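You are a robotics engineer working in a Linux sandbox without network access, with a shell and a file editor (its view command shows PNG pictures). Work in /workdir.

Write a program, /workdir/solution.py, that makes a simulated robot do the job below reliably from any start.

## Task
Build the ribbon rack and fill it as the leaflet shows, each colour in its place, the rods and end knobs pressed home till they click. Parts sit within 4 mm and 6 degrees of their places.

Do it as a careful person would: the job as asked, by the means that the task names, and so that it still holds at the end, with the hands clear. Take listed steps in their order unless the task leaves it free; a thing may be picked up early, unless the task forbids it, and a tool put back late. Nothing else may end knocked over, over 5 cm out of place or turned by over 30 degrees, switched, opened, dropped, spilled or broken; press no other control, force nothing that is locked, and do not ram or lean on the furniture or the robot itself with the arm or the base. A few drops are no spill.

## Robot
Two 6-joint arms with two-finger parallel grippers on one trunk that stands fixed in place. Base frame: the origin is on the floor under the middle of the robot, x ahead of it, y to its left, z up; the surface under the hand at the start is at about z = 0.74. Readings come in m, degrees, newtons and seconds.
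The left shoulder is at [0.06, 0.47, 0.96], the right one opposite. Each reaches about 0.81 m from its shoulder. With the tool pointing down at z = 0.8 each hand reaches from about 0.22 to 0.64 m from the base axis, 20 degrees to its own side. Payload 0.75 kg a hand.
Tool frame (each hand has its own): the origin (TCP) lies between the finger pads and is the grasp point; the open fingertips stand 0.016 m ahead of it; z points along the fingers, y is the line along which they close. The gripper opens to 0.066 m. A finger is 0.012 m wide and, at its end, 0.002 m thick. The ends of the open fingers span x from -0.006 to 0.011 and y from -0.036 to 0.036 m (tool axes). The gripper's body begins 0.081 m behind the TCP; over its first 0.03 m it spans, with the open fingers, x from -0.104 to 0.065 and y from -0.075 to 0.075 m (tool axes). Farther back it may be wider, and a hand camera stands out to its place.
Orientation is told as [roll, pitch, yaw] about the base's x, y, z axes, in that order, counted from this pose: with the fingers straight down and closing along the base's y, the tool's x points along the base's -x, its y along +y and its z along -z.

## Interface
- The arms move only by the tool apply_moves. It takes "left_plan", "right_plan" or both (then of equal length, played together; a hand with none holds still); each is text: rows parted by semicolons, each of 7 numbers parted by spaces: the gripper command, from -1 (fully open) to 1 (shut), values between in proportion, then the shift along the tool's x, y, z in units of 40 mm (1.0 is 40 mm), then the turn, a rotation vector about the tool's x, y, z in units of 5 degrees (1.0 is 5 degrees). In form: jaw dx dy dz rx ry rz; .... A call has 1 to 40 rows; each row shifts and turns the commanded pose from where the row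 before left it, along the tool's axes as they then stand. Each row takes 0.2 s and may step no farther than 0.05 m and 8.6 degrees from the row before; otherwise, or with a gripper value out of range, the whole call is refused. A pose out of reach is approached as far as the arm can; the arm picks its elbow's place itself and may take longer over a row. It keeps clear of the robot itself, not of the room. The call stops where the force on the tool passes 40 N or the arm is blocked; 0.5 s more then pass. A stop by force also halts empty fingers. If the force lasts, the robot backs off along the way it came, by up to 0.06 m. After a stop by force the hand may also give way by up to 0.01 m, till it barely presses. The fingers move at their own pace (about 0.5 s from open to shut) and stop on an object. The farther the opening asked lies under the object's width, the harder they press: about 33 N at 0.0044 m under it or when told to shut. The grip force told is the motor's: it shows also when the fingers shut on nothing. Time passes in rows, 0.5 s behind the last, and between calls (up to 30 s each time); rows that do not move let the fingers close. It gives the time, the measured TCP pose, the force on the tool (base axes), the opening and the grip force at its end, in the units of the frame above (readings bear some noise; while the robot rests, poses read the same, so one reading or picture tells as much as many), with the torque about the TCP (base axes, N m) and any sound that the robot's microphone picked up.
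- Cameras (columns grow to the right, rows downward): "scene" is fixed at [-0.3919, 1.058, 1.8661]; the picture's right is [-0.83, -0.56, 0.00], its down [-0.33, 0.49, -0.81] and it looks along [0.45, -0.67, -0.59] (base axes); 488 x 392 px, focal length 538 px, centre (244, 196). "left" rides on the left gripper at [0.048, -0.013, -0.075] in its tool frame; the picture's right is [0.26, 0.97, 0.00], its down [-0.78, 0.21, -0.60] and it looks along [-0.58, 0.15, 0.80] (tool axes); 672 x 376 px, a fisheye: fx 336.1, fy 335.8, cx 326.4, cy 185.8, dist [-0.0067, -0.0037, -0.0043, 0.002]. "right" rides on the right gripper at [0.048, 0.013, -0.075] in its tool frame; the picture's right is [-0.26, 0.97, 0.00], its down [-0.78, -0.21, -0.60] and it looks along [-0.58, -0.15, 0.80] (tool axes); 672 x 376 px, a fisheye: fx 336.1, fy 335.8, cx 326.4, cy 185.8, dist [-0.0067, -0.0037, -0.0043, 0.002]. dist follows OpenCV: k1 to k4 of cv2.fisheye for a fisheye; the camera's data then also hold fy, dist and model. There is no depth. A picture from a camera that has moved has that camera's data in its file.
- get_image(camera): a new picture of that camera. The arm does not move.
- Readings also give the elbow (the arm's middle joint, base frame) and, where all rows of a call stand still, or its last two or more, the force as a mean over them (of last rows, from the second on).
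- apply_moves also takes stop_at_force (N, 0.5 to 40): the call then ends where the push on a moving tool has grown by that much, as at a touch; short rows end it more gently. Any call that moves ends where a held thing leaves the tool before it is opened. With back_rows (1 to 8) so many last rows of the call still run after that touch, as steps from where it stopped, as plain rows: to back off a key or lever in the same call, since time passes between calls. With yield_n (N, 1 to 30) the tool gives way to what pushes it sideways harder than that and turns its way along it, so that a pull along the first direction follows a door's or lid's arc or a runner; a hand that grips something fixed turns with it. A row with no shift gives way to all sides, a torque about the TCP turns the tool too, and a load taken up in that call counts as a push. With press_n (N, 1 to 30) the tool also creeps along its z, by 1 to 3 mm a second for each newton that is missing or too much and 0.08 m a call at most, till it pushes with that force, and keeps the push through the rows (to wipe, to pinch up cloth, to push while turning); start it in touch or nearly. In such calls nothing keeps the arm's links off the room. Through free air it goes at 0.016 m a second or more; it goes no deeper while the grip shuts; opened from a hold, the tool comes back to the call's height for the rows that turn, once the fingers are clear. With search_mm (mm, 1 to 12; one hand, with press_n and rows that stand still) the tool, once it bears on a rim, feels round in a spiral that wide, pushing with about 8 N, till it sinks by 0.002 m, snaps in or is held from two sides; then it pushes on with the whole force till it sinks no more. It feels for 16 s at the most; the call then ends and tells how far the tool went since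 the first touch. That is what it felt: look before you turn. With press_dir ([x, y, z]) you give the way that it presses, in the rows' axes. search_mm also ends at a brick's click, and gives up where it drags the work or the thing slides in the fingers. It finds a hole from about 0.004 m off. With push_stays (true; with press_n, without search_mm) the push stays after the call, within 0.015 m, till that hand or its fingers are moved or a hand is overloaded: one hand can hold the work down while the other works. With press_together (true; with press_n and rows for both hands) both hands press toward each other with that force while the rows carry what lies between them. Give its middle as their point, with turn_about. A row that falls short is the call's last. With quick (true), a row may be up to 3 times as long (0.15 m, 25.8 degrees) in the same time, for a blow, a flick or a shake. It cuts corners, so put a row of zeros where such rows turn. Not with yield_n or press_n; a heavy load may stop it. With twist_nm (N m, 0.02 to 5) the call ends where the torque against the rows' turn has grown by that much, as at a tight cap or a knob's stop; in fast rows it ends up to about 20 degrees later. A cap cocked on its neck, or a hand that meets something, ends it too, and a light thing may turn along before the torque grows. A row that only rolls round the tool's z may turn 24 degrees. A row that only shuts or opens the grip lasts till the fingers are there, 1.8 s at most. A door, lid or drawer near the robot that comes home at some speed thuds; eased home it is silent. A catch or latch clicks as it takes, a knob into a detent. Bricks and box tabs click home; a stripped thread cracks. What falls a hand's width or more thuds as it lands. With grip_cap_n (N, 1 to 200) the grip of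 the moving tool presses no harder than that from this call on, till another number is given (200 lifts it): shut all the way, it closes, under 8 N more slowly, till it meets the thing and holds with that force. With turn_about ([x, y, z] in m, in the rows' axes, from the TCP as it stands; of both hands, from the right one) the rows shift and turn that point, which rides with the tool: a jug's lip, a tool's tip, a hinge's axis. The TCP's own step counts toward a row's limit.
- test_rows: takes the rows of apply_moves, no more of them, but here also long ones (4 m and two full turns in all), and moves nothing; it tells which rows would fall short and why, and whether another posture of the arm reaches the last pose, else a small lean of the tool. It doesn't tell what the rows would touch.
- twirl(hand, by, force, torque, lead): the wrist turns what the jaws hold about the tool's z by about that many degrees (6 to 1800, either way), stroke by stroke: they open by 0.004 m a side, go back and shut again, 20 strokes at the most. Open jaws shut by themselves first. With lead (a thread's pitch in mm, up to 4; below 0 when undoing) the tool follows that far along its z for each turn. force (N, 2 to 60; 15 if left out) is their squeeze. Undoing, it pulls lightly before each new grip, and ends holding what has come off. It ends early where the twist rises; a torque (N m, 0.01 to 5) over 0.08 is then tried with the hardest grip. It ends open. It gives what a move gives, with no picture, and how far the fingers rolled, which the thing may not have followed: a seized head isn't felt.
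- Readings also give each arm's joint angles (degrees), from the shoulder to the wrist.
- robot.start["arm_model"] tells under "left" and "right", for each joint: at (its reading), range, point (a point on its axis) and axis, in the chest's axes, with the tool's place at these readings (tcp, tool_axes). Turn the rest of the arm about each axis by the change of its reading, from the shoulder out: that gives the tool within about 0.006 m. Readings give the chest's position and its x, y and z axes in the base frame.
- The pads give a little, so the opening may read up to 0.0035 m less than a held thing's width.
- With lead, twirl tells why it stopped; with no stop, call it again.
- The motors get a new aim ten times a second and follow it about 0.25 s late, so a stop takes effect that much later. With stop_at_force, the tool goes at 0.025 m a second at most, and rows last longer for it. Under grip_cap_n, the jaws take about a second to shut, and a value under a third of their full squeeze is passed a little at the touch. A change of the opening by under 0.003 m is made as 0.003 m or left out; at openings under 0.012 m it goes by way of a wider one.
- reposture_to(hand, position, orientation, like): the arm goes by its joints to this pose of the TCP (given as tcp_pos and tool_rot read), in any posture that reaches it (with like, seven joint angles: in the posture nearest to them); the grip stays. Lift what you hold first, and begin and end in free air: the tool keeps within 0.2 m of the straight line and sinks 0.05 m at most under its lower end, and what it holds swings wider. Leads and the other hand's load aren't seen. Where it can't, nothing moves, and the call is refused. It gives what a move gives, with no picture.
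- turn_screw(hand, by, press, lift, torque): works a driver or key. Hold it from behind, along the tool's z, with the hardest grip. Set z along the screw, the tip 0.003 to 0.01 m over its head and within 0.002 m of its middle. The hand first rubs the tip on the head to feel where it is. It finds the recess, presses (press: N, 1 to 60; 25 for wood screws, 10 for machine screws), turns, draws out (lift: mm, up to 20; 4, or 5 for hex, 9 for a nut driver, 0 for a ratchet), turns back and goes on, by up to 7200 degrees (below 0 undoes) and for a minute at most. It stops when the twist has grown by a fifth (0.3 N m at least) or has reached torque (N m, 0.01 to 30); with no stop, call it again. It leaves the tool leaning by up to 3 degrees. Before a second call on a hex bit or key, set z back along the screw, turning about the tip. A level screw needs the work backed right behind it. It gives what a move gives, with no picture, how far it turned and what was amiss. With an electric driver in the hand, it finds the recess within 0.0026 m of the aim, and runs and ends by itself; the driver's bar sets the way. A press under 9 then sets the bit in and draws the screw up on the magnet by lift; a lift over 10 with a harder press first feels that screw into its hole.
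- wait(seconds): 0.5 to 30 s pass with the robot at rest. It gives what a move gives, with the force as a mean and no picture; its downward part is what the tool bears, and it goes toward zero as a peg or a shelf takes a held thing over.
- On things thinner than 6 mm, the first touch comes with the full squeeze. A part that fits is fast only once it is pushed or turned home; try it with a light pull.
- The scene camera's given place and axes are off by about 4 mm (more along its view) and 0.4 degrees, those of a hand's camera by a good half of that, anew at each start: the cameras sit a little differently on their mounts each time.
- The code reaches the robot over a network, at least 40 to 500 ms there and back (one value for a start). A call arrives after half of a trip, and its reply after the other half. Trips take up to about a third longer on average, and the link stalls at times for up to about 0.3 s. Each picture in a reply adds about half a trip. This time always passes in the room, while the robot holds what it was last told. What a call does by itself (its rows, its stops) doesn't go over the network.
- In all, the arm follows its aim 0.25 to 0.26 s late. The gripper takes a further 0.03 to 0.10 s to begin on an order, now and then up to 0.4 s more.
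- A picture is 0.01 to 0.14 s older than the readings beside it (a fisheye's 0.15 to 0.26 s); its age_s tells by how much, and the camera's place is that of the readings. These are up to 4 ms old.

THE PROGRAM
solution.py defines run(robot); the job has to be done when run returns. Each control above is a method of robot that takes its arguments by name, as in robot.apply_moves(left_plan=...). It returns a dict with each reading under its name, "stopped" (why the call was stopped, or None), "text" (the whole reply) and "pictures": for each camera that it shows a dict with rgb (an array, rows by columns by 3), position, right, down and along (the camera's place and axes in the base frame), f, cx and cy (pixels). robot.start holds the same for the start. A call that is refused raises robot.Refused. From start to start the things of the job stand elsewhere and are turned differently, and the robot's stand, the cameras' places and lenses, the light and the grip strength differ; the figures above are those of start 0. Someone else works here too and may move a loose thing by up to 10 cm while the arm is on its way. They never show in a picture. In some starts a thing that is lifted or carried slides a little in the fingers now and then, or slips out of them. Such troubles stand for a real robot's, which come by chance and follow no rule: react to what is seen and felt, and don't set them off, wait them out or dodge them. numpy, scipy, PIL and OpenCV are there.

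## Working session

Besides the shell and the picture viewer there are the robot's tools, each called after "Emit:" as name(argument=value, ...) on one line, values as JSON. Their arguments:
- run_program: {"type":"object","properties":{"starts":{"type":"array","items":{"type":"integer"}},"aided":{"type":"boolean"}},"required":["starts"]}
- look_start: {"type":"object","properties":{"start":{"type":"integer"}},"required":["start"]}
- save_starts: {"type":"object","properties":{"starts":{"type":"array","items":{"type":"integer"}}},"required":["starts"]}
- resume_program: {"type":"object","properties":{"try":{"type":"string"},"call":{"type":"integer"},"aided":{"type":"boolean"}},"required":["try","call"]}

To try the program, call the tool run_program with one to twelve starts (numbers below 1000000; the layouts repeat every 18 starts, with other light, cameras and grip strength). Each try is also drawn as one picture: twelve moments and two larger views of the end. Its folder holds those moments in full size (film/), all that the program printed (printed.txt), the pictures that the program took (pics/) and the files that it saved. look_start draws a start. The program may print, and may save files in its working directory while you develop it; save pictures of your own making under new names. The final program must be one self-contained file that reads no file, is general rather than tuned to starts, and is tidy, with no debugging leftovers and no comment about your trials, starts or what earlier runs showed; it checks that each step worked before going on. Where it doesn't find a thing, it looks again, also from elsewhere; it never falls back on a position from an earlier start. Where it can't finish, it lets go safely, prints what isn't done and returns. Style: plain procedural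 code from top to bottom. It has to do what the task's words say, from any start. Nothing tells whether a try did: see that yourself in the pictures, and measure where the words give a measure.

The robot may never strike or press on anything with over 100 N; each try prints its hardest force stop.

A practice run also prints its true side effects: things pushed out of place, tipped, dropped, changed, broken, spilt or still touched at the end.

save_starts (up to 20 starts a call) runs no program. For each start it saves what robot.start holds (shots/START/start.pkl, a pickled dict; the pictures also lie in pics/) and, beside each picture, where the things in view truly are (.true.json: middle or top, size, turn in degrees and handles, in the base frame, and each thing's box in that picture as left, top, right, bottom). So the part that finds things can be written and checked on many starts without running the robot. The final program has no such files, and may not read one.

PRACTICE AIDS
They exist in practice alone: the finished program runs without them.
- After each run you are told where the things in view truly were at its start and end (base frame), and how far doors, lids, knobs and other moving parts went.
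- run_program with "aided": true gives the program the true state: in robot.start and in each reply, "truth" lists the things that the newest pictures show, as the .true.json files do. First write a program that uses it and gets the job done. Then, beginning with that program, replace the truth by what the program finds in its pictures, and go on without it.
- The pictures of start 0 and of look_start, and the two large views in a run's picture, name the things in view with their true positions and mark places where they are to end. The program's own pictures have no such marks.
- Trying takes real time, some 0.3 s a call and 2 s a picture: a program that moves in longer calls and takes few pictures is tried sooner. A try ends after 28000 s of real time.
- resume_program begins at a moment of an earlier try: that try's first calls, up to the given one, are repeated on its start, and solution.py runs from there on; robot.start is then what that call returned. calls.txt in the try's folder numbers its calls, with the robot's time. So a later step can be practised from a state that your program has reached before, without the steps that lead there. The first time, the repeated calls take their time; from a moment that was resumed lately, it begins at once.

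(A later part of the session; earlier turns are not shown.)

```bash
cd /workdir/w; cat p3_filter.py
```

```text
# ---------------------------------------------------------------- the filter
# Each thing has a pose on its parent (None: the room) and six places in the covariance, for a small twist
# in its own frame. A hand's parent pose is what its readings and its arm's errors give.

ARM_SPREAD = np.r_[np.full(6, 2 * DEG), np.full(4, 0.7 * DEG), np.full(3, 10 * MM), np.full(3, 4 * MM),
                   np.full(3, 0.7 * DEG)]       # joint offsets, sag of four joints, arm's place, tool's place
WOBBLE = np.r_[np.full(3, 0.7 * MM), np.full(3, 0.2 * DEG)]     # what these errors leave unexplained
READ_MOUNT = {"left": from_twist(np.array([0.0477, -0.0126, -0.0738, -0.5434, -0.419, 1.2644])),
              "right": from_twist(np.array([0.0477, 0.0128, -0.0753, -0.448, -0.583, 1.7593]))}
MOUNT = {hand: pose(READ_MOUNT[hand][:3, :3], [0.048, 0.013 * SIDE[hand], -0.0757]) for hand in HANDS}

things = {}
arms = {}
world = {}


def spread(mm, degrees, axes=None):
    """A covariance from spreads along and about some axes."""
    A = adjoint(pose(axes))
    return A @ np.diag(np.r_[np.ones(3) * mm * MM, np.ones(3) * degrees * DEG] ** 2) @ A.T


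def reserve(count):
    size = len(world["cov"])
    world["cov"] = np.pad(world["cov"], (0, count))
    return slice(size, size + count)


def put(name, parent, T, cov, form=None):
    """Sets a thing's pose anew, forgetting what was known of it."""
    if name not in things:
        things[name] = {"at": reserve(6), "shape": form}
    thing = things[name]
    thing.update(parent=parent, pose=T, lost=False)
    world["cov"][thing["at"], :] = world["cov"][:, thing["at"]] = 0
    world["cov"][thing["at"], thing["at"]] = cov


def loosen(name, cov):
    world["cov"][things[name]["at"], things[name]["at"]] += cov


def true_tool(hand, read):
    """Where the tool is at a reading, and how that depends on the arm's errors (a twist in the room)."""
    errors = arms[hand]["errors"]
    q = joints_for(hand, read)
    ideal, points, axes = links(hand, q)
    weight = np.einsum("ij,ij->i", np.cross(ideal[:3, 3] - ideal[:3, 2] * 0.1 - points, Z), axes)
    sag = np.zeros((6, 4))
    sag[1:5] = np.diag(weight[1:5] / [0.5, 0.3, 0.1, 0.1])
    bent, points, axes = links(hand, q + (errors[:6] + sag @ errors[6:10]) / DEG)
    T = moved(bent @ inverse(ideal) @ read, errors[10:13]) @ from_twist(errors[13:])
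    joints = np.column_stack([np.cross(points + errors[10:13], axes), axes]).T
    return T, np.hstack([joints, joints @ sag, np.eye(6, 3), adjoint(T)])


def where(name):
    if name is None:
        return np.eye(4)
    return (arms[name]["tool"] if name in HANDS else where(things[name]["parent"])) @ things[name]["pose"]


def on(parent, name):
    """A thing's pose in another thing's frame."""
    return inverse(where(parent)) @ where(name)


def riding(name, carrier):
    return name is not None and (name == carrier or riding(things[name]["parent"], carrier))


def root(name):
    """The thing, on the table or in a hand, on which a thing rides."""
    parent = things[name]["parent"]
    return name if parent is None or parent in HANDS else root(parent)


def lost(name):
    return things[root(name)]["lost"]


def family(carrier):
    """A thing and all that rides on it."""
    return [name for name in things if riding(name, carrier)]


def dependence(name):
    """How a thing's pose, as a twist in the room, depends on the filter's state."""
    A = np.zeros((6, len(world["cov"])))
    while name is not None:
        A[:, things[name]["at"]] = adjoint(where(name))
        if name in HANDS:
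            A[:, arms[name]["at"]] = arms[name]["slopes"]
        name = things[name]["parent"]
    return A


def relation(name, against):
    """How a thing's pose relative to another thing, as a twist in its own frame, depends on the state."""
    return adjoint(inverse(where(name))) @ (dependence(name) - dependence(against))


def doubt(name, against):
    A = relation(name, against)
    return A @ world["cov"] @ A.T


def hand_over(name, parent):
    """Lets a thing ride on another parent from now on."""
    thing, A, cov = things[name], relation(name, parent), world["cov"]
    rows = A @ cov
    rows[:, thing["at"]] = rows @ A.T
    cov[thing["at"], :], cov[:, thing["at"]] = rows, rows.T
    thing.update(pose=on(parent, name), parent=parent)


def measure(name, against, T, cov):
    """Corrects the filter by a thing's pose on another thing, known to within cov."""
    A = relation(name, against)
    gain = world["cov"] @ A.T @ np.linalg.inv(A @ world["cov"] @ A.T + cov)
    correct(snapshot(), gain @ to_twist(inverse(on(against, name)) @ T))
    world["cov"] = world["cov"] - gain @ (A @ world["cov"])


def snapshot():
    return {n: t["pose"] for n, t in things.items()}, {h: a["errors"] for h, a in arms.items()}


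def correct(start, change):
    """Sets the state to a snapshot plus a change."""
    for name, T in start[0].items():
        step = change[things[name]["at"]]
        things[name]["pose"] = T @ from_twist(step) if step.any() else T
    for hand, arm in arms.items():
        arm["errors"] = start[1][hand] + change[arm["at"]]
        arm["tool"], arm["slopes"] = true_tool(hand, arm["read"])


def note_pose(hand, read):
    """Takes a new reading of a tool's pose; the unexplained error is renewed as the arm moves."""
    arm, thing = arms[hand], things[hand]
    distance, angle = apart(arm["read"], read)
    keep = np.exp(-(distance + angle * 0.003) / 0.06 - 0.01)
    thing["pose"] = from_twist(to_twist(thing["pose"]) * keep)
    world["cov"][thing["at"], :] *= keep
    world["cov"][:, thing["at"]] *= keep
    loosen(hand, np.diag(WOBBLE ** 2) * (1 - keep ** 2))
    arm["read"] = read
    arm["tool"], arm["slopes"] = true_tool(hand, read)


def read_pose(reply, hand):
    roll, pitch, yaw = reply[hand + "_tool_rot"]
    return pose(turn(Z, yaw) @ turn(Y, pitch) @ turn(X, roll) @ DOWN, reply[hand + "_tcp_pos"])


def note_gap(hand, gap):
    arms[hand]["gap"] = gap
    for side in (-1, 1):
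        things[f"{hand} finger {side}"]["pose"] = pose(None, Y * side * gap / 2)


def start_filter(reply):
    for table in (things, arms, world):
        table.clear()
    world.update(cov=np.zeros((0, 0)), white={})
    for hand in HANDS:
        read = read_pose(reply, hand)
        arm = arms[hand] = {"at": reserve(len(ARM_SPREAD)), "errors": np.zeros(len(ARM_SPREAD)), "read": read}
        arm["tool"], arm["slopes"] = true_tool(hand, read)
        cov = np.diag(ARM_SPREAD ** 2)
        tip = np.hstack([np.eye(3), -skew(read[:3, 3])]) @ arm["slopes"]      # the tool's place is off by a few mm only
        gain = cov @ tip.T @ np.linalg.inv(tip @ cov @ tip.T + np.eye(3) * (6 * MM) ** 2)
        world["cov"][arm["at"], arm["at"]] = cov - gain @ tip @ cov
        put(hand, None, np.eye(4), np.diag(WOBBLE ** 2), hand_shape())
        put(hand + " eye", hand, MOUNT[hand], spread(2.2, 0.25))
        for side in (-1, 1):
            put(f"{hand} finger {side}", hand, np.eye(4), spread(0, 0), finger_shape(side, True))
        note_gap(hand, reply[hand + "_finger_gap"])


# ---------------------------------------------------------------- pictures

# log(red / green), log(blue / green) against the table's grey: mean, spread along and across the way from
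# grey to that mean; then the least and the most brightness against the table's.
COLOURS = {
    "beech": (0.26, -0.44, 0.11, 0.05, 0.3, 3.0), "walnut": (0.36, -0.32, 0.12, 0.055, 0.08, 1.1),
    "felt": (-0.42, -0.28, 0.14, 0.07, 0.15, 1.5), "plywood": (0.27, -0.33, 0.1, 0.05, 0.2, 1.1),
    "finger": (0.03, -0.06, 0.08, 0.08, 0.0, 0.75), "black": (0.02, -0.04, 0.07, 0.07, 0.0, 0.75),
    "red": (1.0, -0.02, 0.3, 0.12, 0.1, 2.0), "orange": (0.55, -0.85, 0.25, 0.12, 0.2, 2.5),
    "yellow": (0.16, -1.1, 0.35, 0.1, 0.2, 2.5), "green": (-0.65, -0.62, 0.25, 0.12, 0.1, 2.0),
    "blue": (-0.5, 0.5, 0.22, 0.12, 0.1, 2.0), "purple": (0.42, 0.72, 0.25, 0.12, 0.1, 2.0),
    "pink": (0.58, 0.24, 0.2, 0.1, 0.25, 2.5), "teal": (-0.85, -0.06, 0.3, 0.09, 0.1, 2.0)}
NO_MARKS = np.zeros((0, 4))


def project(lens, points):
    """Pixels of points in the camera's frame."""
    radius = np.hypot(points[..., 0], points[..., 1]) + 1e-12
    angle = np.arctan2(radius, points[..., 2])
    scale = angle * np.polyval(np.r_[lens["dist"][::-1], 1], np.minimum(angle, 1.4) ** 2) / radius
    return points[..., :2] * scale[..., None] * [lens["f"], lens["fy"]] + [lens["cx"], lens["cy"]]


def pixel_step(lens, points, directions):
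    """Pixels that points move for each metre along directions."""
    return (project(lens, points + directions * 1e-5) - project(lens, points)) / 1e-5


def in_frame(view, pixels, border=3):
    size = np.array(view["image"].shape[1::-1])
    inside = ((pixels > border) & (pixels < size - 1 - border)).all(-1)
    return inside & (np.linalg.norm(pixels - [view["lens"]["cx"], view["lens"]["cy"]], axis=-1) < 345)


def sample(image, pixels):
    flat = pixels.reshape(-1, 2).astype(np.float32)
    rows = np.pad(flat, ((0, -len(flat) % 256 + 256), (0, 0))).reshape(-1, 256, 2)
    values = cv2.remap(image, rows, None, cv2.INTER_LINEAR, borderMode=cv2.BORDER_REPLICATE)
    return values.reshape(-1, *image.shape[2:])[:len(flat)].reshape(pixels.shape[:-1] + image.shape[2:])


def tint(rgb):
    """Two logarithmic colour ratios and the logarithm of the brightness."""
    logs = np.log(rgb + 8.0)
    return np.stack([logs[..., 0] - logs[..., 1], logs[..., 2] - logs[..., 1], np.log(rgb.mean(-1) + 2.0)], -1)


def likeness(tints, colour):
    """From 0 to 1: how well tints (against the table's) go with a colour."""
    if colour == "ribbon":
        return np.max([likeness(tints, one) for one in set(SPOOL_COLOURS) - {"black"}], axis=0)
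    red, blue, along, across, dark, bright = COLOURS[colour]
    way = unit([red, blue])
    a, b = tints[..., 0] - red, tints[..., 1] - blue
    off = ((a * way[0] + b * way[1]) / along) ** 2 + ((b * way[0] - a * way[1]) / across) ** 2
    light = np.maximum(0, np.maximum(np.log(dark + 1e-3) - tints[..., 2], tints[..., 2] - np.log(bright)))
    return 1 / (1 + ((off + (light / 0.1) ** 2) / 6) ** 2)


def crosses(solid, eye, rays, lengths):
    """Which rays from the eye pass through a solid before they end."""
    skin = 0.3 * MM
    if "planes" in solid:
        planes, offsets, near, far = solid["planes"], solid["offsets"] - skin, 0, lengths
    else:
        axis, start = solid["axis"], eye - solid["start"]
        planes = np.array([-axis, axis])
        offsets = planes @ solid["start"] + [-skin, solid["length"] - skin]
        flat, start = rays - np.outer(rays @ axis, axis), start - axis * (start @ axis)
        a, b = (flat ** 2).sum(1) + 1e-12, flat @ start
        root = np.sqrt(np.maximum(b * b - a * (start @ start - (solid["radius"] - skin) ** 2), 0))
        near, far = np.maximum((-b - root) / a, 0), np.minimum((-b + root) / a, lengths)
    slopes = rays @ planes.T + 1e-12
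    meets = (offsets - planes @ eye) / slopes
    return np.maximum(near, np.where(slopes < 0, meets, -9).max(1)) < np.minimum(far, np.where(slopes > 0, meets, 9).min(1))


def hidden(hand, points, names):
    """Which points, in the frame of a hand's camera, lie behind one of these things."""
    lengths = np.linalg.norm(points, axis=1)
    rays = points / lengths[:, None]
    covered = np.zeros(len(points), bool)
    camera = inverse(where(hand + " eye"))
    for name in names if len(points) else ():
        T = camera @ where(name)
        eye = inverse(T)[:3, 3]
        for solid in things[name]["shape"]["solids"]:
            centre = apply(T, solid["centre"])
            ahead = rays @ centre
            near = np.flatnonzero((centre @ centre - np.maximum(ahead, 0) ** 2 < solid["reach"] ** 2)
                                  & (lengths > ahead - solid["reach"]) & ~covered)
            if len(near):
                covered[near] = crosses(solid, eye, rays[near] @ T[:3, :3], lengths[near])
    return covered


def facing_edges(form, eye):
    """The edge points of a shape that face an eye: place, direction, way out, kind (OUTLINE if against the
    background) and the spacing that they stand for."""
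    rows = [form["edges"]]
    for solid in form["solids"]:
        if solid.get("sides"):
            axis, to_eye = solid["axis"], eye - solid["start"]
            to_eye = to_eye - axis * (to_eye @ axis)
            cosine = min(solid["radius"] / np.linalg.norm(to_eye), 1)
            for side in (-1, 1):
                out = unit(to_eye) * cosine + side * np.cross(axis, unit(to_eye)) * np.sqrt(1 - cosine ** 2)
                a = (solid["start"] + out * solid["radius"]) / MM
                rows.append(straight_edge(a, a + axis * solid["length"] / MM, out + 0.3 * unit(to_eye),
                                          out - 0.3 * unit(to_eye), OUTLINE))
    rows = np.vstack(rows)
    sight = eye - rows[:, :3]
    sight /= np.linalg.norm(sight, axis=1)[:, None]
    a, b, kind = (sight * rows[:, 6:9]).sum(1), (sight * rows[:, 9:12]).sum(1), rows[:, 12]
    if form["colour"] == "finger":
        return rows[:, :3], rows[:, 3:6], rows[:, 6:9], np.full(len(rows), OUTLINE), rows[:, 13]
    outline = (a * b < 0) & (kind != HOLLOW)
    keep = outline | ((kind == CREASE) & (np.minimum(a, b) > 0.12)) | ((kind == HOLLOW) & (a > 0.25))
    corner = (rows[:, 6:9] + rows[:, 9:12]) / (1 + (rows[:, 6:9] * rows[:, 9:12]).sum(1))[:, None]
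    out = np.where(outline[:, None], rows[:, 6:9] * abs(b)[:, None] + rows[:, 9:12] * abs(a)[:, None], corner)
    out /= np.linalg.norm(out, axis=1)[:, None]
    points = rows[:, :3] + (out - corner) * form["rounding"] * (kind != HOLLOW)[:, None]
    out = np.where((kind == HOLLOW)[:, None], rows[:, 9:12], out)
    return points[keep], rows[keep, 3:6], out[keep], np.where(outline, OUTLINE, kind)[keep], rows[keep, 13]


def visible_edges(view, names):
    """The edge points of these things that the picture should show, some 4 pixels apart."""
    hand, lens = view["hand"], view["lens"]
    camera = inverse(where(hand + " eye"))
    found = []
    for number, name in enumerate(names):
        T = camera @ where(name)
        local, along, out, kind, spacing = facing_edges(things[name]["shape"], inverse(T)[:3, 3])
        points, out = apply(T, local), out @ T[:3, :3].T
        pixels, runs = project(lens, points), pixel_step(lens, points, along @ T[:3, :3].T)
        speed = np.linalg.norm(runs, axis=1) + 1e-9
        normals = runs[:, ::-1] * [-1, 1] / speed[:, None]
        normals *= np.sign((pixel_step(lens, points, out) * normals).sum(1))[:, None]
        keep = in_frame(view, pixels) & (points[:, 2] > 0) & (spacing * speed > 3)
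        keep &= name.startswith(hand) | (sample(view["fingers"], pixels) < 0.5)
        corners = points + out * 0.42 * things[name]["shape"]["rounding"]
        beyond = (corners + out * 0.008 * np.linalg.norm(points, axis=1)[:, None]) * 3
        found.append(np.column_stack([local, corners, beyond, pixels, normals, kind, np.full(len(kind), number)])[keep])
    found = np.vstack(found)
    solid = [name for name, thing in things.items() if thing["shape"] and not lost(name) and name != hand]
    fingers = [name for name in solid if name.startswith(hand)]
    colours = np.array([things[name]["shape"]["colour"] for name in names])[found[:, 14].astype(int)]
    for colour in ("walnut", "beech"):
        rows = np.flatnonzero((colours == colour) & (found[:, 13] == OUTLINE))
        alike = [name for name in solid if things[name]["shape"]["colour"] == colour]
        found[rows[hidden(hand, found[rows, 6:9], alike)], 13] = FAINT
    covered = hidden(hand, found[:, 3:6], set(solid) - set(fingers))
    found = found[~covered & ~(hidden(hand, found[:, 3:6], fingers) & (colours != "finger"))]
    return {"local": found[:, :3], "pixels": found[:, 9:11], "normals": found[:, 11:13], "kind": found[:, 13],
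            "thing": found[:, 14].astype(int)}


def paint(view, names, grow):
    """A mask of where these things lie in the picture, grown by some pixels."""
    mask = np.zeros(view["image"].shape[:2], np.uint8)
    camera = inverse(where(view["hand"] + " eye"))
    for name in names:
        for solid in things[name]["shape"]["solids"]:
            corners = apply(camera @ where(name), solid["corners"])
            corners = corners[corners[:, 2] > 0.002]
            if len(corners) > 2:
                rim = corners[cv2.convexHull((corners[:, :2] / corners[:, 2:]).astype(np.float32), returnPoints=False)[:, 0]]
                steps = np.linspace(0, 1, 6, endpoint=False)[:, None]
                rim = (rim[:, None] * (1 - steps) + np.roll(rim, -1, 0)[:, None] * steps).reshape(-1, 3)
                cv2.fillPoly(mask, [project(view["lens"], rim).round().astype(np.int32)], 1)
    return cv2.dilate(mask, cv2.getStructuringElement(cv2.MORPH_ELLIPSE, (2 * grow + 1,) * 2)).astype(np.float32)


def edge_candidates(view, edges, names, widths):
    """Across each edge point, the three likeliest edges of the picture: offsets and scores."""
    reach = np.ceil(widths.max()) + 3
    steps = np.arange(-reach, reach + 0.1, 0.5)
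    normals = edges["normals"][:, None]
    line = edges["pixels"][:, None] + steps[:, None] * normals
    rgb = sum(sample(view["image"], line + side * normals[..., ::-1] * [-1, 1]) for side in (-1, 0, 1)) / 3
    slope = np.linalg.norm(rgb[:, 2:] - rgb[:, :-2], axis=2)[:, 2:-2]
    before, peak, after = slope[:, :-2], slope[:, 1:-1], slope[:, 2:]
    inner, outer = rgb[:, :-8], rgb[:, 8:]
    offsets = steps[4:-4] + np.clip(0.25 * (before - after) / np.minimum(before - 2 * peak + after, -1e-6), -0.25, 0.25)
    contrast = np.linalg.norm(inner - outer, axis=2) / (inner.mean(2) + outer.mean(2) + 50)
    score = np.clip(contrast / 0.12, 0, 1) * np.clip(peak / 5, 0, 1) * (0.8 + 0.2 * peak / (peak.max(1, keepdims=True) + 1e-6))
    tints = [tint(side) - view["white"] for side in (inner, outer)]
    for number, name in enumerate(names):
        rows = edges["thing"] == number
        inside, outside = (likeness(t[rows], things[name]["shape"]["colour"]) for t in tints)
        kind, darker = edges["kind"][rows, None], (tints[1] - tints[0])[rows, :, 2] < -0.03
        score[rows] *= np.select([(kind == OUTLINE) | (kind == FAINT), kind == CREASE],
                                 [(0.1 + 0.9 * inside) * (1 - 0.4 * outside), 0.7 * np.minimum(inside, outside)],
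                                 (0.2 + 0.8 * inside) * darker)
    score *= (peak > before) & (peak >= after) & (abs(offsets) < widths[:, None])
    best = np.argsort(-score, axis=1)[:, :3]
    return np.take_along_axis(offsets, best, 1), np.take_along_axis(score, best, 1)


def edge_slopes(view, edges, relative):
    """How far the edge points have moved across their edges, and how that depends on their things' twists."""
    T = np.array(relative)[edges["thing"]]
    points = np.einsum("nij,nj->ni", T[:, :3, :3], edges["local"]) + T[:, :3, 3]
    pixels = project(view["lens"], points)
    pull = np.column_stack([((project(view["lens"], points + T[:, :3, k] * 1e-5) - pixels) * edges["normals"]).sum(1)
                            for k in range(3)]) / 1e-5
    return ((pixels - edges["pixels"]) * edges["normals"]).sum(1), np.hstack([pull, np.cross(edges["local"], pull)])


def settle(view, names):
    """Fits these things' edges to the picture and corrects the filter's poses. Gives the covariance that
    follows and each thing's marks: for each edge point its pixel, its kind and whether it was found."""
    eye, count = view["hand"] + " eye", len(names)
    start, cov = snapshot(), world["cov"]
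    model_error = block_diag(*[spread(0.08, 0.1) if "finger" in name else spread(0.15, 0.1) for name in names])
    extra, change, after = np.zeros(6 * count), np.zeros(len(cov)), None
    for stage in range(4):
        A = np.vstack([relation(name, eye) for name in names])
        before = A @ cov @ A.T + model_error
        edges = visible_edges(view, names)
        thing = edges["thing"]
        if len(thing) == 0:
            return cov, {name: NO_MARKS for name in names}
        slopes = edge_slopes(view, edges, [on(eye, name) for name in names])[1]
        own = before.reshape(count, 6, count, 6)[np.arange(count), :, np.arange(count)]
        doubts = np.sqrt(np.einsum("ni,nij,nj->n", slopes, own[thing], slopes))
        widths = np.clip((3 * doubts + 2).clip(0, 18) / 2 ** stage, 3, None)
        offsets, scores = edge_candidates(view, edges, names, widths)
        for sharpen in (0.6, 0.4, 0.28):
            relative = [on(eye, name) @ from_twist(extra[6 * k:6 * k + 6]) for k, name in enumerate(names)]
            gone, slopes = edge_slopes(view, edges, relative)
            misses = offsets - gone[:, None]
            weights = scores / (1 + (misses / (widths * sharpen)[:, None]) ** 2) ** 2
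            best = weights.argmax(1)[:, None]
            miss, weight, score = (np.take_along_axis(v, best, 1)[:, 0] for v in (misses, weights, scores))
            weighted = slopes * (weight / (widths * 0.3) ** 2)[:, None]
            H = block_diag(*[weighted[thing == k].T @ slopes[thing == k] for k in range(count)])
            pull = np.concatenate([weighted[thing == k].T @ miss[thing == k] for k in range(count)])
            mixing = np.linalg.inv(np.eye(6 * count) + H @ before)
            force = mixing @ (pull + H @ (A @ change + extra))
            change, extra = cov @ (A.T @ force), model_error @ force
            correct(start, change)
        if widths.max() <= 3:
            break
    after = cov - cov @ A.T @ (mixing @ H) @ A @ cov
    good = (abs(miss) < 1.2) & (score > 0.15)
    return (after + after.T) / 2, {name: np.column_stack([edges["pixels"], edges["kind"], good])[thing == k]
                                   for k, name in enumerate(names)}


def support(marks, kinds=(OUTLINE, HOLLOW, FAINT)):
    """How many edge points of these kinds should show, and which share of them was found."""
    marks = marks[np.isin(marks[:, 2], kinds)]
    count = np.where((marks[:, 2] == FAINT) & (marks[:, 3] == 0), 0.35, 1).sum()
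    return count, marks[:, 3].sum() / max(1, count)


def pixel_doubts(view, names):
    """For each thing of which the picture should show enough: by how many pixels its edges may be off."""
    eye, edges = view["hand"] + " eye", visible_edges(view, names)
    slopes = edge_slopes(view, edges, [on(eye, name) for name in names])[1]
    own = [slopes[edges["thing"] == k] for k in range(len(names))]
    return {name: np.sqrt(((rows @ doubt(name, eye)) * rows).sum(1).mean())
            for name, rows in zip(names, own) if len(rows) >= 6}


def fit(view, sought=()):
    """Corrects the filter by a picture, beginning with the sought things and those whose places in it are best
    known. Things whose edges aren't where they should be are left out."""
    hand, view["marks"] = view["hand"], {}
    unseen = (OTHER[hand], hand) if arms[hand]["gap"] < 8 * MM else OTHER[hand]
    left = [name for name, thing in things.items() if thing["shape"] and len(thing["shape"]["edges"])
            and not lost(name) and not name.startswith(unseen)]
    for first in (True, False):
        doubts = pixel_doubts(view, left) if left else {}
        least = min([value for name, value in doubts.items() if things[name]["parent"] != hand], default=0)
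        limit = np.clip(2 * least, 5, 12) if first and not sought else 5
        names = [name for name, value in doubts.items() if value < limit or any(riding(name, one) for one in sought)]
        left = [name for name in doubts if name not in names]
        start = snapshot()
        while names:
            cov, marks = settle(view, names)
            view["marks"].update(marks)
            poor = [name for name in names if support(marks[name])[1] < (0.5 if doubts[name] < 3 else 0.65)]
            if not poor:
                world["cov"] = cov
                break
            correct(start, np.zeros(len(cov)))
            names = [name for name in names if name not in poor]


def plane_pixels(view, points):
    """Pixels of points of the room, and whether the picture shows them past the fingers."""
    local = apply(inverse(where(view["hand"] + " eye")), points)
    pixels = project(view["lens"], local)
    return pixels, in_frame(view, pixels) & (local[..., 2] > 0) & (sample(view["fingers"], pixels) < 0.5)


def make_view(hand, picture):
    """Takes in a hand's picture with the reading that comes with it."""
    axes = np.column_stack([picture["right"], picture["down"], picture["along"]])
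    u, _, v = np.linalg.svd(axes)
    note_pose(hand, pose(u @ v, picture["position"]) @ inverse(READ_MOUNT[hand]))
    view = {"hand": hand, "marks": {}, "lens": {key: picture[key] for key in ("f", "fy", "cx", "cy", "dist")},
            "image": cv2.GaussianBlur(picture["rgb"].astype(np.float32), (0, 0), 0.6)}
    fingers = [f"{hand} finger {side}" for side in (-1, 1)]
    view["fingers"] = paint(view, fingers, 5 if hand in world["white"] else 16)
    xs, ys = np.meshgrid(np.arange(0.3, 0.66, 0.008), np.arange(-0.6, 0.55, 0.008))
    pixels, shown = plane_pixels(view, np.column_stack([xs.ravel(), ys.ravel(), np.full(xs.size, TABLE)]))
    tints = tint(sample(view["image"], pixels[shown]))
    tints = tints[(tints[:, 2] > np.log(55)) & (tints[:, 2] < np.log(215))]
    white = world["white"].get(hand, np.array([0, 0.03, np.log(130)]))
    for window in (0.06, 0.04) if hand in world["white"] else (0.22, 0.12, 0.06):
        grey = tints[np.linalg.norm(tints[:, :2] - white[:2], axis=1) < window]
        if len(grey) > 150:
            white = np.median(grey, axis=0)
    world["white"].setdefault(hand, white)
    view["white"] = white.astype(np.float32)
    return view
```

```bash
cd /workdir/w; cat p4_find.py p1_geom.py
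```

```text
# ---------------------------------------------------------------- finding things

def footprints(group, T, eye, height, size, cell):
    """For each colour of some shapes that lie at T: where the eye sees it, cast on a level plane."""
    labels = np.zeros((size, size), np.uint8)
    colours = sorted({form["colour"] for form, _ in group})
    for form, place in group:
        for solid in form["solids"]:
            rays = apply(T @ place, solid["corners"]) - eye
            cast = eye[:2] + rays[:, :2] * (height - eye[2]) / np.minimum(rays[:, 2:], -0.02)
            corners = cv2.convexHull(((cast - T[:2, 3]) / cell + size // 2).astype(np.float32))
            cv2.fillConvexPoly(labels, (corners * 16).astype(np.int32), colours.index(form["colour"]) + 1, shift=4)
    return {colour: (labels == k + 1).astype(np.float32) for k, colour in enumerate(colours)}


def scan(view, group, rest, centre, reach, yaws, cell, known=()):
    """Slides and turns a group of shapes over the picture, as it lies level in a resting pose. Gives the
    best pose for each turn with its score (1 at the most), the best first. known: things that cover their places."""
    eye = where(view["hand"] + " eye")[:3, 3]
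    radius = max(np.linalg.norm(apply(place, solid["corners"]), axis=1).max()
                 for form, place in group for solid in form["solids"])
    half = int((radius * 1.3 + 0.012) / cell)
    steps = np.arange(-int(reach / cell) - half, int(reach / cell) + half + 1) * cell
    grid = np.stack(np.broadcast_arrays(centre[0] + steps, centre[1] + steps[:, None], rest[2, 3]), -1)
    pixels, shown = plane_pixels(view, grid)
    shown &= sample(paint(view, known, 2), pixels) < 0.5
    tints = tint(sample(view["image"], pixels)) - view["white"]
    evidence = {colour: ((2 * likeness(tints, colour) - 1) * shown).astype(np.float32)
                for colour in {form["colour"] for form, _ in group}}
    band = np.ones((2 * int(np.clip(radius / 12 / cell, 2, 3)) + 1,) * 2)
    results = []
    for yaw in yaws:
        T = pose(turn(Z, yaw), [centre[0], centre[1], 0]) @ rest
        scores = 0
        for colour, inside in footprints(group, T, eye, rest[2, 3], 2 * half + 1, cell).items():
            rim, around = inside - cv2.erode(inside, band), cv2.dilate(inside, band) - inside
            template = sum(share * mask / (mask.sum() + 1) for share, mask in ((0.3, inside), (0.3, rim), (-0.4, around)))
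            scores = scores + cv2.matchTemplate(evidence[colour], template, cv2.TM_CCORR) / len(evidence)
        _, score, _, (column, row) = cv2.minMaxLoc(scores)
        results.append((score, moved(T, [steps[column + half], steps[row + half], 0])))
    return sorted(results, key=lambda result: -result[0])


def seen(view, name, share=0.6, count=12, kinds=(OUTLINE, HOLLOW, FAINT)):
    points, found = support(view["marks"].get(name, NO_MARKS), kinds)
    return points >= count and found >= share


def save_filter():
    return snapshot(), world["cov"].copy(), {n: (t["parent"], t["lost"]) for n, t in things.items()}


def restore_filter(saved):
    world["cov"] = saved[1].copy()
    for name, (parent, lost) in saved[2].items():
        things[name].update(parent=parent, lost=lost)
    correct(saved[0], np.zeros(len(saved[1])))


def find_eye(view):
    """Finds how a camera sits on its hand by the fingers' outlines. Gives the share of them that was found."""
    hand, fits = view["hand"], []
    eye, fingers = hand + " eye", [f"{hand} finger {side}" for side in (-1, 1)]
    for step in np.ndindex(3, 3, 3):
        put(eye, hand, moved(MOUNT[hand], (np.array(step) - 1) * 3 * MM), spread(1.5, 0.2))
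        share = support(np.vstack(list(settle(view, fingers)[1].values())))[1]
        fits.append((share - apart(MOUNT[hand], things[eye]["pose"])[0] * 4, things[eye]["pose"]))
    share, T = max(fits, key=lambda option: option[0])
    put(eye, hand, pose(MOUNT[hand][:3, :3], T[:3, 3]), spread(0.8, 0.25))
    fit(view, fingers)
    view["fingers"] = paint(view, fingers, 5)
    return share


def freedom(name):
    """The frame, given in a thing's own, in whose xy plane it may slide: that of the pads, or the level."""
    if things[name]["parent"] in HANDS:
        return inverse(things[name]["pose"]) @ pose(turn(X, 90), [0.0025, 0, 0.008])
    return pose(where(name)[:3, :3].T)


def unsettle(name, mm, degrees):
    """Allows for a thing having slid."""
    A, tilt = adjoint(freedom(name)), degrees / 4 * (things[name]["parent"] in HANDS)
    loosen(name, A @ spread([mm, mm, 0], [tilt, tilt, degrees]) @ A.T)


def agreement(marks, name):
    """For a thing and all that rides on it: edge points found less those missed, and the share found."""
    points, share = support(np.vstack([NO_MARKS] + [rows for other, rows in marks.items() if riding(other, name)]))
    return points * (2 * share - 1), share if points >= 12 else 1


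def second_guess(view, name, before, sought, steps):
    """Tries whether a thing fits the picture better some steps off (along, across and round), starting from
    the filter as it was before the picture. Gives the filter from which the better fit starts."""
    first, first_marks = save_filter(), view["marks"]
    shown = [other for other in first_marks if riding(other, name)]
    mm, degrees = (6, 12) if things[name]["parent"] in HANDS else (12, 4 if name in HOLDERS else 12)
    best = -np.inf, None
    for x, y, z in steps:
        restore_filter(before)
        F = freedom(name)
        things[name]["pose"] = things[name]["pose"] @ F @ shift(x * mm, y * mm, 0) @ pose(turn(Z, z * degrees)) @ inverse(F)
        unsettle(name, mm * 0.6, degrees * 0.6)
        score, share = agreement(settle(view, shown)[1], name)
        if score > best[0]:
            best = score, things[name]["pose"]
        if share > 0.87 and score > 30:
            break
    restore_filter(before)
    things[name]["pose"] = best[1]
    unsettle(name, mm * 0.6, degrees * 0.6)
    guess = save_filter()
    fit(view, sought)
    if agreement(view["marks"], name)[0] > max(0, agreement(first_marks, name)[0]) * 1.1 + 8:
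        return guess
    restore_filter(first)
    view["marks"] = first_marks
    return before


def follow(view, names):
    """Corrects the filter by a picture, minding that these things may have slid."""
    sought = list(dict.fromkeys(root(name) for name in names if not lost(name)))
    before = save_filter()
    fit(view, sought)
    for name in sought:
        if agreement(view["marks"], name)[1] < 0.8:
            steps = [(x, y, 0) for x in (0, -1, 1) for y in (0, -1, 1)] + [(0, 0, -1), (0, 0, 1)]
            before = second_guess(view, name, before, sought, steps)
        if agreement(view["marks"], name)[1] < 0.65 and things[name]["parent"] in HANDS:
            steps = [(x, y, z) for z in sorted(range(-8, 9), key=abs) for x, y in ((0, 0), (2, 0), (-2, 0), (0, 2), (0, -2))]
            before = second_guess(view, name, before, sought, steps)


HOLDERS = ("mat", "tray", "base")
SPOOL_HOMES = [(x, y, 34) for x in (-98, 0, 98) for y in (84, 28, -28, -84)]
RODS, KNOBS, SPOOLS = ([f"{kind} {k + 1}" for k in range(n)] for kind, n in (("rod", 3), ("knob", 3), ("spool", 12)))
LEAFLET = [("red", "orange", "yellow", "green", "blue"), ("purple", "pink", "purple", "pink"), ("teal", "black", "teal")]
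SPOOL_COLOURS = [colour for row in LEAFLET for colour in row]


def add_parts():
    """Enters all things, as not yet found, with the parts in their holders."""
    for name, form in (("mat", mat_shape()), ("tray", tray_shape()), ("base", base_shape()), ("bar", bar_shape()),
                       ("stand", stand_shape())):
        put(name, None, np.eye(4), spread(0, 0), form)
        things[name]["lost"] = True
    put("slab", None, np.eye(4), spread(0, 0), slab_shape())
    put("upright", "mat", shift(0.3, -0.4, 6 + TENON), spread([0.5, 0.3, 0.1], [0.3, 0.1, 0.2]), upright_shape())
    for name, home, end in zip(RODS, ROD_HOMES, ROD_ENDS):
        put(name, "mat", shift(*home), spread([0.3, 0.7, 0.2], [0.2, 0, 0.3]), rod_shape(end))
    for name, home in zip(KNOBS, KNOB_HOMES):
        put(name, "mat", shift(*home), spread([0.3, 0.7, 0.2], [0.3, 0, 0.5]), knob_shape())
    for name, home in zip(SPOOLS, SPOOL_HOMES):
        put(name, "tray", shift(*home), spread([0.3, 0.7, 0.2], [0.3, 0, 0.3]), spool_shape("ribbon"))


def read_colours(view):
    """Adds what the picture shows of each spool's colour to its votes."""
    camera = where(view["hand"] + " eye")
    for name in SPOOLS:
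        T = where(name)
        up = unit((inverse(T) @ camera)[:3, 3] * [1, 0, 1])
        rim = np.array([turn(Y, a) @ up * SPOOL_RADIUS * MM + Y * y * MM for a in range(-40, 41, 10) for y in (-3, 0, 3)])
        pixels, shown = plane_pixels(view, apply(T, rim))
        tints = tint(sample(view["image"], pixels[shown])) - view["white"]
        votes = np.array([likeness(tints, colour).sum() for colour in SPOOL_COLOURS])
        things[name]["votes"] = things[name].get("votes", 0) + votes
    rows, columns = linear_sum_assignment([-np.sqrt(things[name]["votes"]) for name in SPOOLS])
    for row, column in zip(rows, columns):
        things[SPOOLS[row]]["shape"]["colour"] = SPOOL_COLOURS[column]
        things[SPOOLS[row]]["sure"] = things[SPOOLS[row]]["votes"][column] > max(8, 0.8 * things[SPOOLS[row]]["votes"].max())


def try_poses(view, name, candidates, cov):
    """Fits a thing to the picture from each of some poses in the room, and keeps the fit with the most
    edge points found. A thing that is about where it was known to be corrects the arm's errors too."""
    eye, saved, best = view["hand"] + " eye", save_filter(), None
    for T in candidates:
        off = to_twist(inverse(where(name)) @ T)
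        if lost(name) or off @ np.linalg.solve(doubt(name, eye) + cov(T) + spread(3, 2), off) > 16:
            put(name, None, T, cov(T))
        else:
            measure(name, eye, inverse(where(eye)) @ T, cov(T) + spread(3, 2))
        fit(view, [name])
        score = agreement(view["marks"], name)[0]
        if best is None or score > best[0]:
            best = score, view["marks"], save_filter()
        restore_filter(saved)
    restore_filter(best[2])
    view["marks"] = best[1]
    return saved


def level(mm, degrees, up=0.1, tilt=0.05):
    """The covariance of a thing that lies on something level, as a function of its pose."""
    return lambda T: spread([mm, mm, up], [tilt, tilt, degrees], T[:3, :3].T)


def find_holder(view, name, centre, yaws):
    """Looks for the mat, the tray or the base, with the parts that are on it."""
    parts = sorted(family(name)[1:], key=lambda part: on(name, part)[2, 3])
    group = [(things[one]["shape"], on(name, one)) for one in [name] + parts]
    rest = pose(None, [0, 0, TABLE + BASE_SIZE[2] * MM * (name == "base")])
    T = scan(view, group, rest, centre, 0.2, yaws, 5 * MM)[0][1]
    T = scan(view, group, rest, T[:2, 3], 0.05, heading(T) + np.arange(-6, 7, 2), 3 * MM)[0][1]
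    bare = name == "base" and not parts
    saved = try_poses(view, name, [T @ pose(turn(Z, yaw)) for yaw in ((0, 90, 180, 270) if bare else (0,))], level(8, 3))
    shown = [part for part in parts if support(view["marks"].get(part, NO_MARKS))[0] >= 8]
    if (seen(view, name, 0.7, 50) and 2 * sum(seen(view, part, 0.6, 8) for part in shown) >= len(shown)
            and (not bare or seen(view, name, 0.6, 30, [HOLLOW]))):
        return True
    restore_filter(saved)
    return False


def rests(name):
    """The ways a part can lie on something level: its pose over that, and through how many degrees it may be turned."""
    if name == "bar":
        return [(shift(0, 0, BAR_FOOT), 180), (shift(0, 0, 6.6) @ pose(turn(Y, 90)), 360)]
    if name == "upright":
        return [(shift(0, 0, TENON), 360)] + [(shift(0, 0, UPRIGHT_HALF) @ pose(turn(X, a)), 360) for a in (90, -90)]
    if name in RODS:
        return [(shift(0, 0, 10.4) @ pose(turn(X, 3.5)), 360)]
    radius, half = (SPOOL_RADIUS, SPOOL_WIDTH / 2) if name in SPOOLS else (KNOB_RADIUS, KNOB_HALF)
    flat = [(shift(0, 0, half) @ pose(turn(X, a)), 1) for a in ((90,) if name in SPOOLS else (90, -90))]
    return flat + [(shift(0, 0, radius), 180 if name in SPOOLS else 360)]


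def ground(points):
    """The height of the table, or of the holder that lies on it, under the highest placed of some points."""
    height = TABLE
    for name in HOLDERS:
        plate = things[name]["shape"]["solids"][0]["corners"]
        local = apply(inverse(where(name)), points)
        if not lost(name) and ((local > plate.min(0)) & (local < plate.max(0)))[:, :2].all(1).any():
            height = max(height, apply(where(name), plate)[:, 2].max())
    return height


def find_loose(view, name, centre):
    """Looks for a part that lies about by itself."""
    things[name].update(parent=None, pose=where(name), lost=True)
    form, eye = things[name]["shape"], where(view["hand"] + " eye")[:3, 3]
    alike = [other for other, thing in things.items() if thing["shape"] and thing["shape"]["colour"] == form["colour"]
             and not lost(other) and other not in HOLDERS]
    candidates = []
    for rest, turns in rests(name):
        found = scan(view, [(form, np.eye(4))], moved(rest, Z * (TABLE + 4 * MM)), centre, 0.18, range(0, turns, 10),
                     2 * MM, alike)
        kept = []
        for score, T in found:
            if len(kept) < 3 and score > 0.1 and all(apart(T, other)[0] > 0.012 or apart(T, other)[1] > 25 for other in kept):
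                kept.append(T)
        for T in kept:
            rise = ground(T[None, :3, 3]) - TABLE - 4 * MM
            candidates.append(moved(T, (eye - T[:3, 3]) * rise / (eye[2] - T[2, 3])))
    if not candidates:
        return False
    saved = try_poses(view, name, candidates, level(4, 6, 3, 6))
    if seen(view, name, 0.7, 14):
        return True
    restore_filter(saved)
    return False
"""Builds the ribbon rack with two arms and their hand cameras.

Every part has a shape model. Its edges are fitted to the hand pictures, and one Kalman filter keeps the
poses of the parts together with the errors of the arms' readings. All moves aim at the filter's poses.
Lengths are in metres (in mm where a table says so), angles in degrees. Poses are 4 x 4 matrices.
"""
import cv2
import numpy as np
from scipy.linalg import block_diag
from scipy.optimize import linear_sum_assignment
from scipy.spatial import ConvexHull

MM = 0.001
DEG = np.pi / 180
X, Y, Z = np.eye(3)
HANDS = ("left", "right")
OTHER = {"left": "right", "right": "left"}
TABLE = 0.74


# ---------------------------------------------------------------- poses

def unit(v):
    return np.asarray(v, float) / (np.linalg.norm(v) + 1e-12)


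def skew(v):
    return np.array([[0, -v[2], v[1]], [v[2], 0, -v[0]], [-v[1], v[0], 0]])


def rotation(vector):
    return cv2.Rodrigues(np.array(vector, float))[0]


def turn(axis, degrees):
    return rotation(unit(axis) * degrees * DEG)


def rotation_vector(R):
    sine = np.array([R[2, 1] - R[1, 2], R[0, 2] - R[2, 0], R[1, 0] - R[0, 1]]) / 2
    angle = np.arctan2(np.linalg.norm(sine), (np.trace(R) - 1) / 2)
    return unit(sine) * angle if angle < 3 else cv2.Rodrigues(np.array(R, float))[0].ravel()


def swing(a, b):
    """The least rotation that takes direction a to direction b."""
    axis = np.cross(a, b)
    return rotation(unit(axis) * np.arctan2(np.linalg.norm(axis), np.dot(a, b)))


def pose(R=None, p=(0, 0, 0)):
    T = np.eye(4)
    T[:3, 3] = p
    if R is not None:
        T[:3, :3] = R
    return T


def shift(x, y, z):
    return pose(None, np.array([x, y, z]) * MM)


def moved(T, step):
    return pose(T[:3, :3], T[:3, 3] + step)


def inverse(T):
    return pose(T[:3, :3].T, -T[:3, :3].T @ T[:3, 3])


def apply(T, points):
    return np.asarray(points) @ T[:3, :3].T + T[:3, 3]


def from_twist(twist):
    return pose(rotation(twist[3:]), twist[:3])


def to_twist(T):
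    return np.r_[T[:3, 3], rotation_vector(T[:3, :3])]


def adjoint(T):
    A = np.zeros((6, 6))
    A[:3, :3] = A[3:, 3:] = T[:3, :3]
    A[:3, 3:] = skew(T[:3, 3]) @ T[:3, :3]
    return A


def blend(A, B, part):
    R = A[:3, :3] @ rotation(rotation_vector(A[:3, :3].T @ B[:3, :3]) * part)
    return pose(R, A[:3, 3] + (B[:3, 3] - A[:3, 3]) * part)


def apart(A, B):
    """Distance and angle between two poses."""
    twist = to_twist(inverse(A) @ B)
    return np.linalg.norm(twist[:3]), np.linalg.norm(twist[3:]) / DEG


def heading(T):
    return np.arctan2(T[1, 0], T[0, 0]) / DEG


def wrap(degrees):
    return (degrees + 180) % 360 - 180


# ---------------------------------------------------------------- the arms' kinematics

SIDE = {"left": -1, "right": 1}
UPPER_ARM, FOREARM, HAND_LENGTH, ARM_BEND = 0.3059, 0.3, 0.1997, 78.77
FLANGE = np.array([[0, 0, 1.0], [0, 1, 0], [-1, 0, 0]])
DOWN = np.diag([-1.0, 1, -1])


def shoulder(hand):
    return np.array([0.06, -0.47 * SIDE[hand], 0.96])


def links(hand, q):
    """The tool's pose, and a point and the axis of each joint."""
    s = SIDE[hand]
    waist = turn(Z, s * q[0])
    elbow = shoulder(hand) + waist @ turn(Y, q[1] - ARM_BEND) @ X * UPPER_ARM
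    forearm = waist @ turn(Y, q[1] + q[2] - 90)
    wrist = elbow + forearm[:, 0] * FOREARM
    rolled = forearm @ turn(X, s * q[3])
    R = rolled @ turn(Y, q[4]) @ turn(X, s * q[5]) @ FLANGE
    points = np.array([shoulder(hand), shoulder(hand), elbow, wrist, wrist, wrist])
    axes = np.array([s * Z, waist[:, 1], waist[:, 1], s * forearm[:, 0], rolled[:, 1], s * R[:, 2]])
    return pose(R, wrist + R[:, 2] * HAND_LENGTH), points, axes


def joints_for(hand, T):
    """The joint angles for a tool pose, with the elbow up and the wrist bent down."""
    s = SIDE[hand]
    wrist = T[:3, 3] - T[:3, 2] * HAND_LENGTH - shoulder(hand)
    rise = np.arcsin(wrist[2] / np.linalg.norm(wrist)) / DEG
    d = np.clip(np.linalg.norm(wrist), 0.05, UPPER_ARM + FOREARM - 1e-5)
    upper = np.arccos((UPPER_ARM ** 2 + d * d - FOREARM ** 2) / (2 * UPPER_ARM * d)) / DEG
    lower = np.arccos((FOREARM ** 2 + d * d - UPPER_ARM ** 2) / (2 * FOREARM * d)) / DEG
    waist = np.arctan2(wrist[1], wrist[0]) / DEG
    lift = ARM_BEND - rise - upper
    bend = 90 - lift - rise + lower
    M = (turn(Z, waist) @ turn(Y, lift + bend - 90)).T @ T[:3, :3] @ FLANGE.T
    return np.array([s * waist, lift, bend, s * np.arctan2(M[1, 0], -M[2, 0]) / DEG,
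                     np.arccos(np.clip(M[0, 0], -1, 1)) / DEG, s * np.arctan2(M[0, 1], M[0, 2]) / DEG])


def ease(hand, T):
    """How many degrees the nearest joint is from a limit or a singular posture; below 0, out of reach."""
    q = joints_for(hand, T)
    return min(68 - q[1], q[2] - 26, 150 - q[2], 120 - abs(q[3]), q[4] - 12, 118 - q[4], 168 - abs(q[5]))
```

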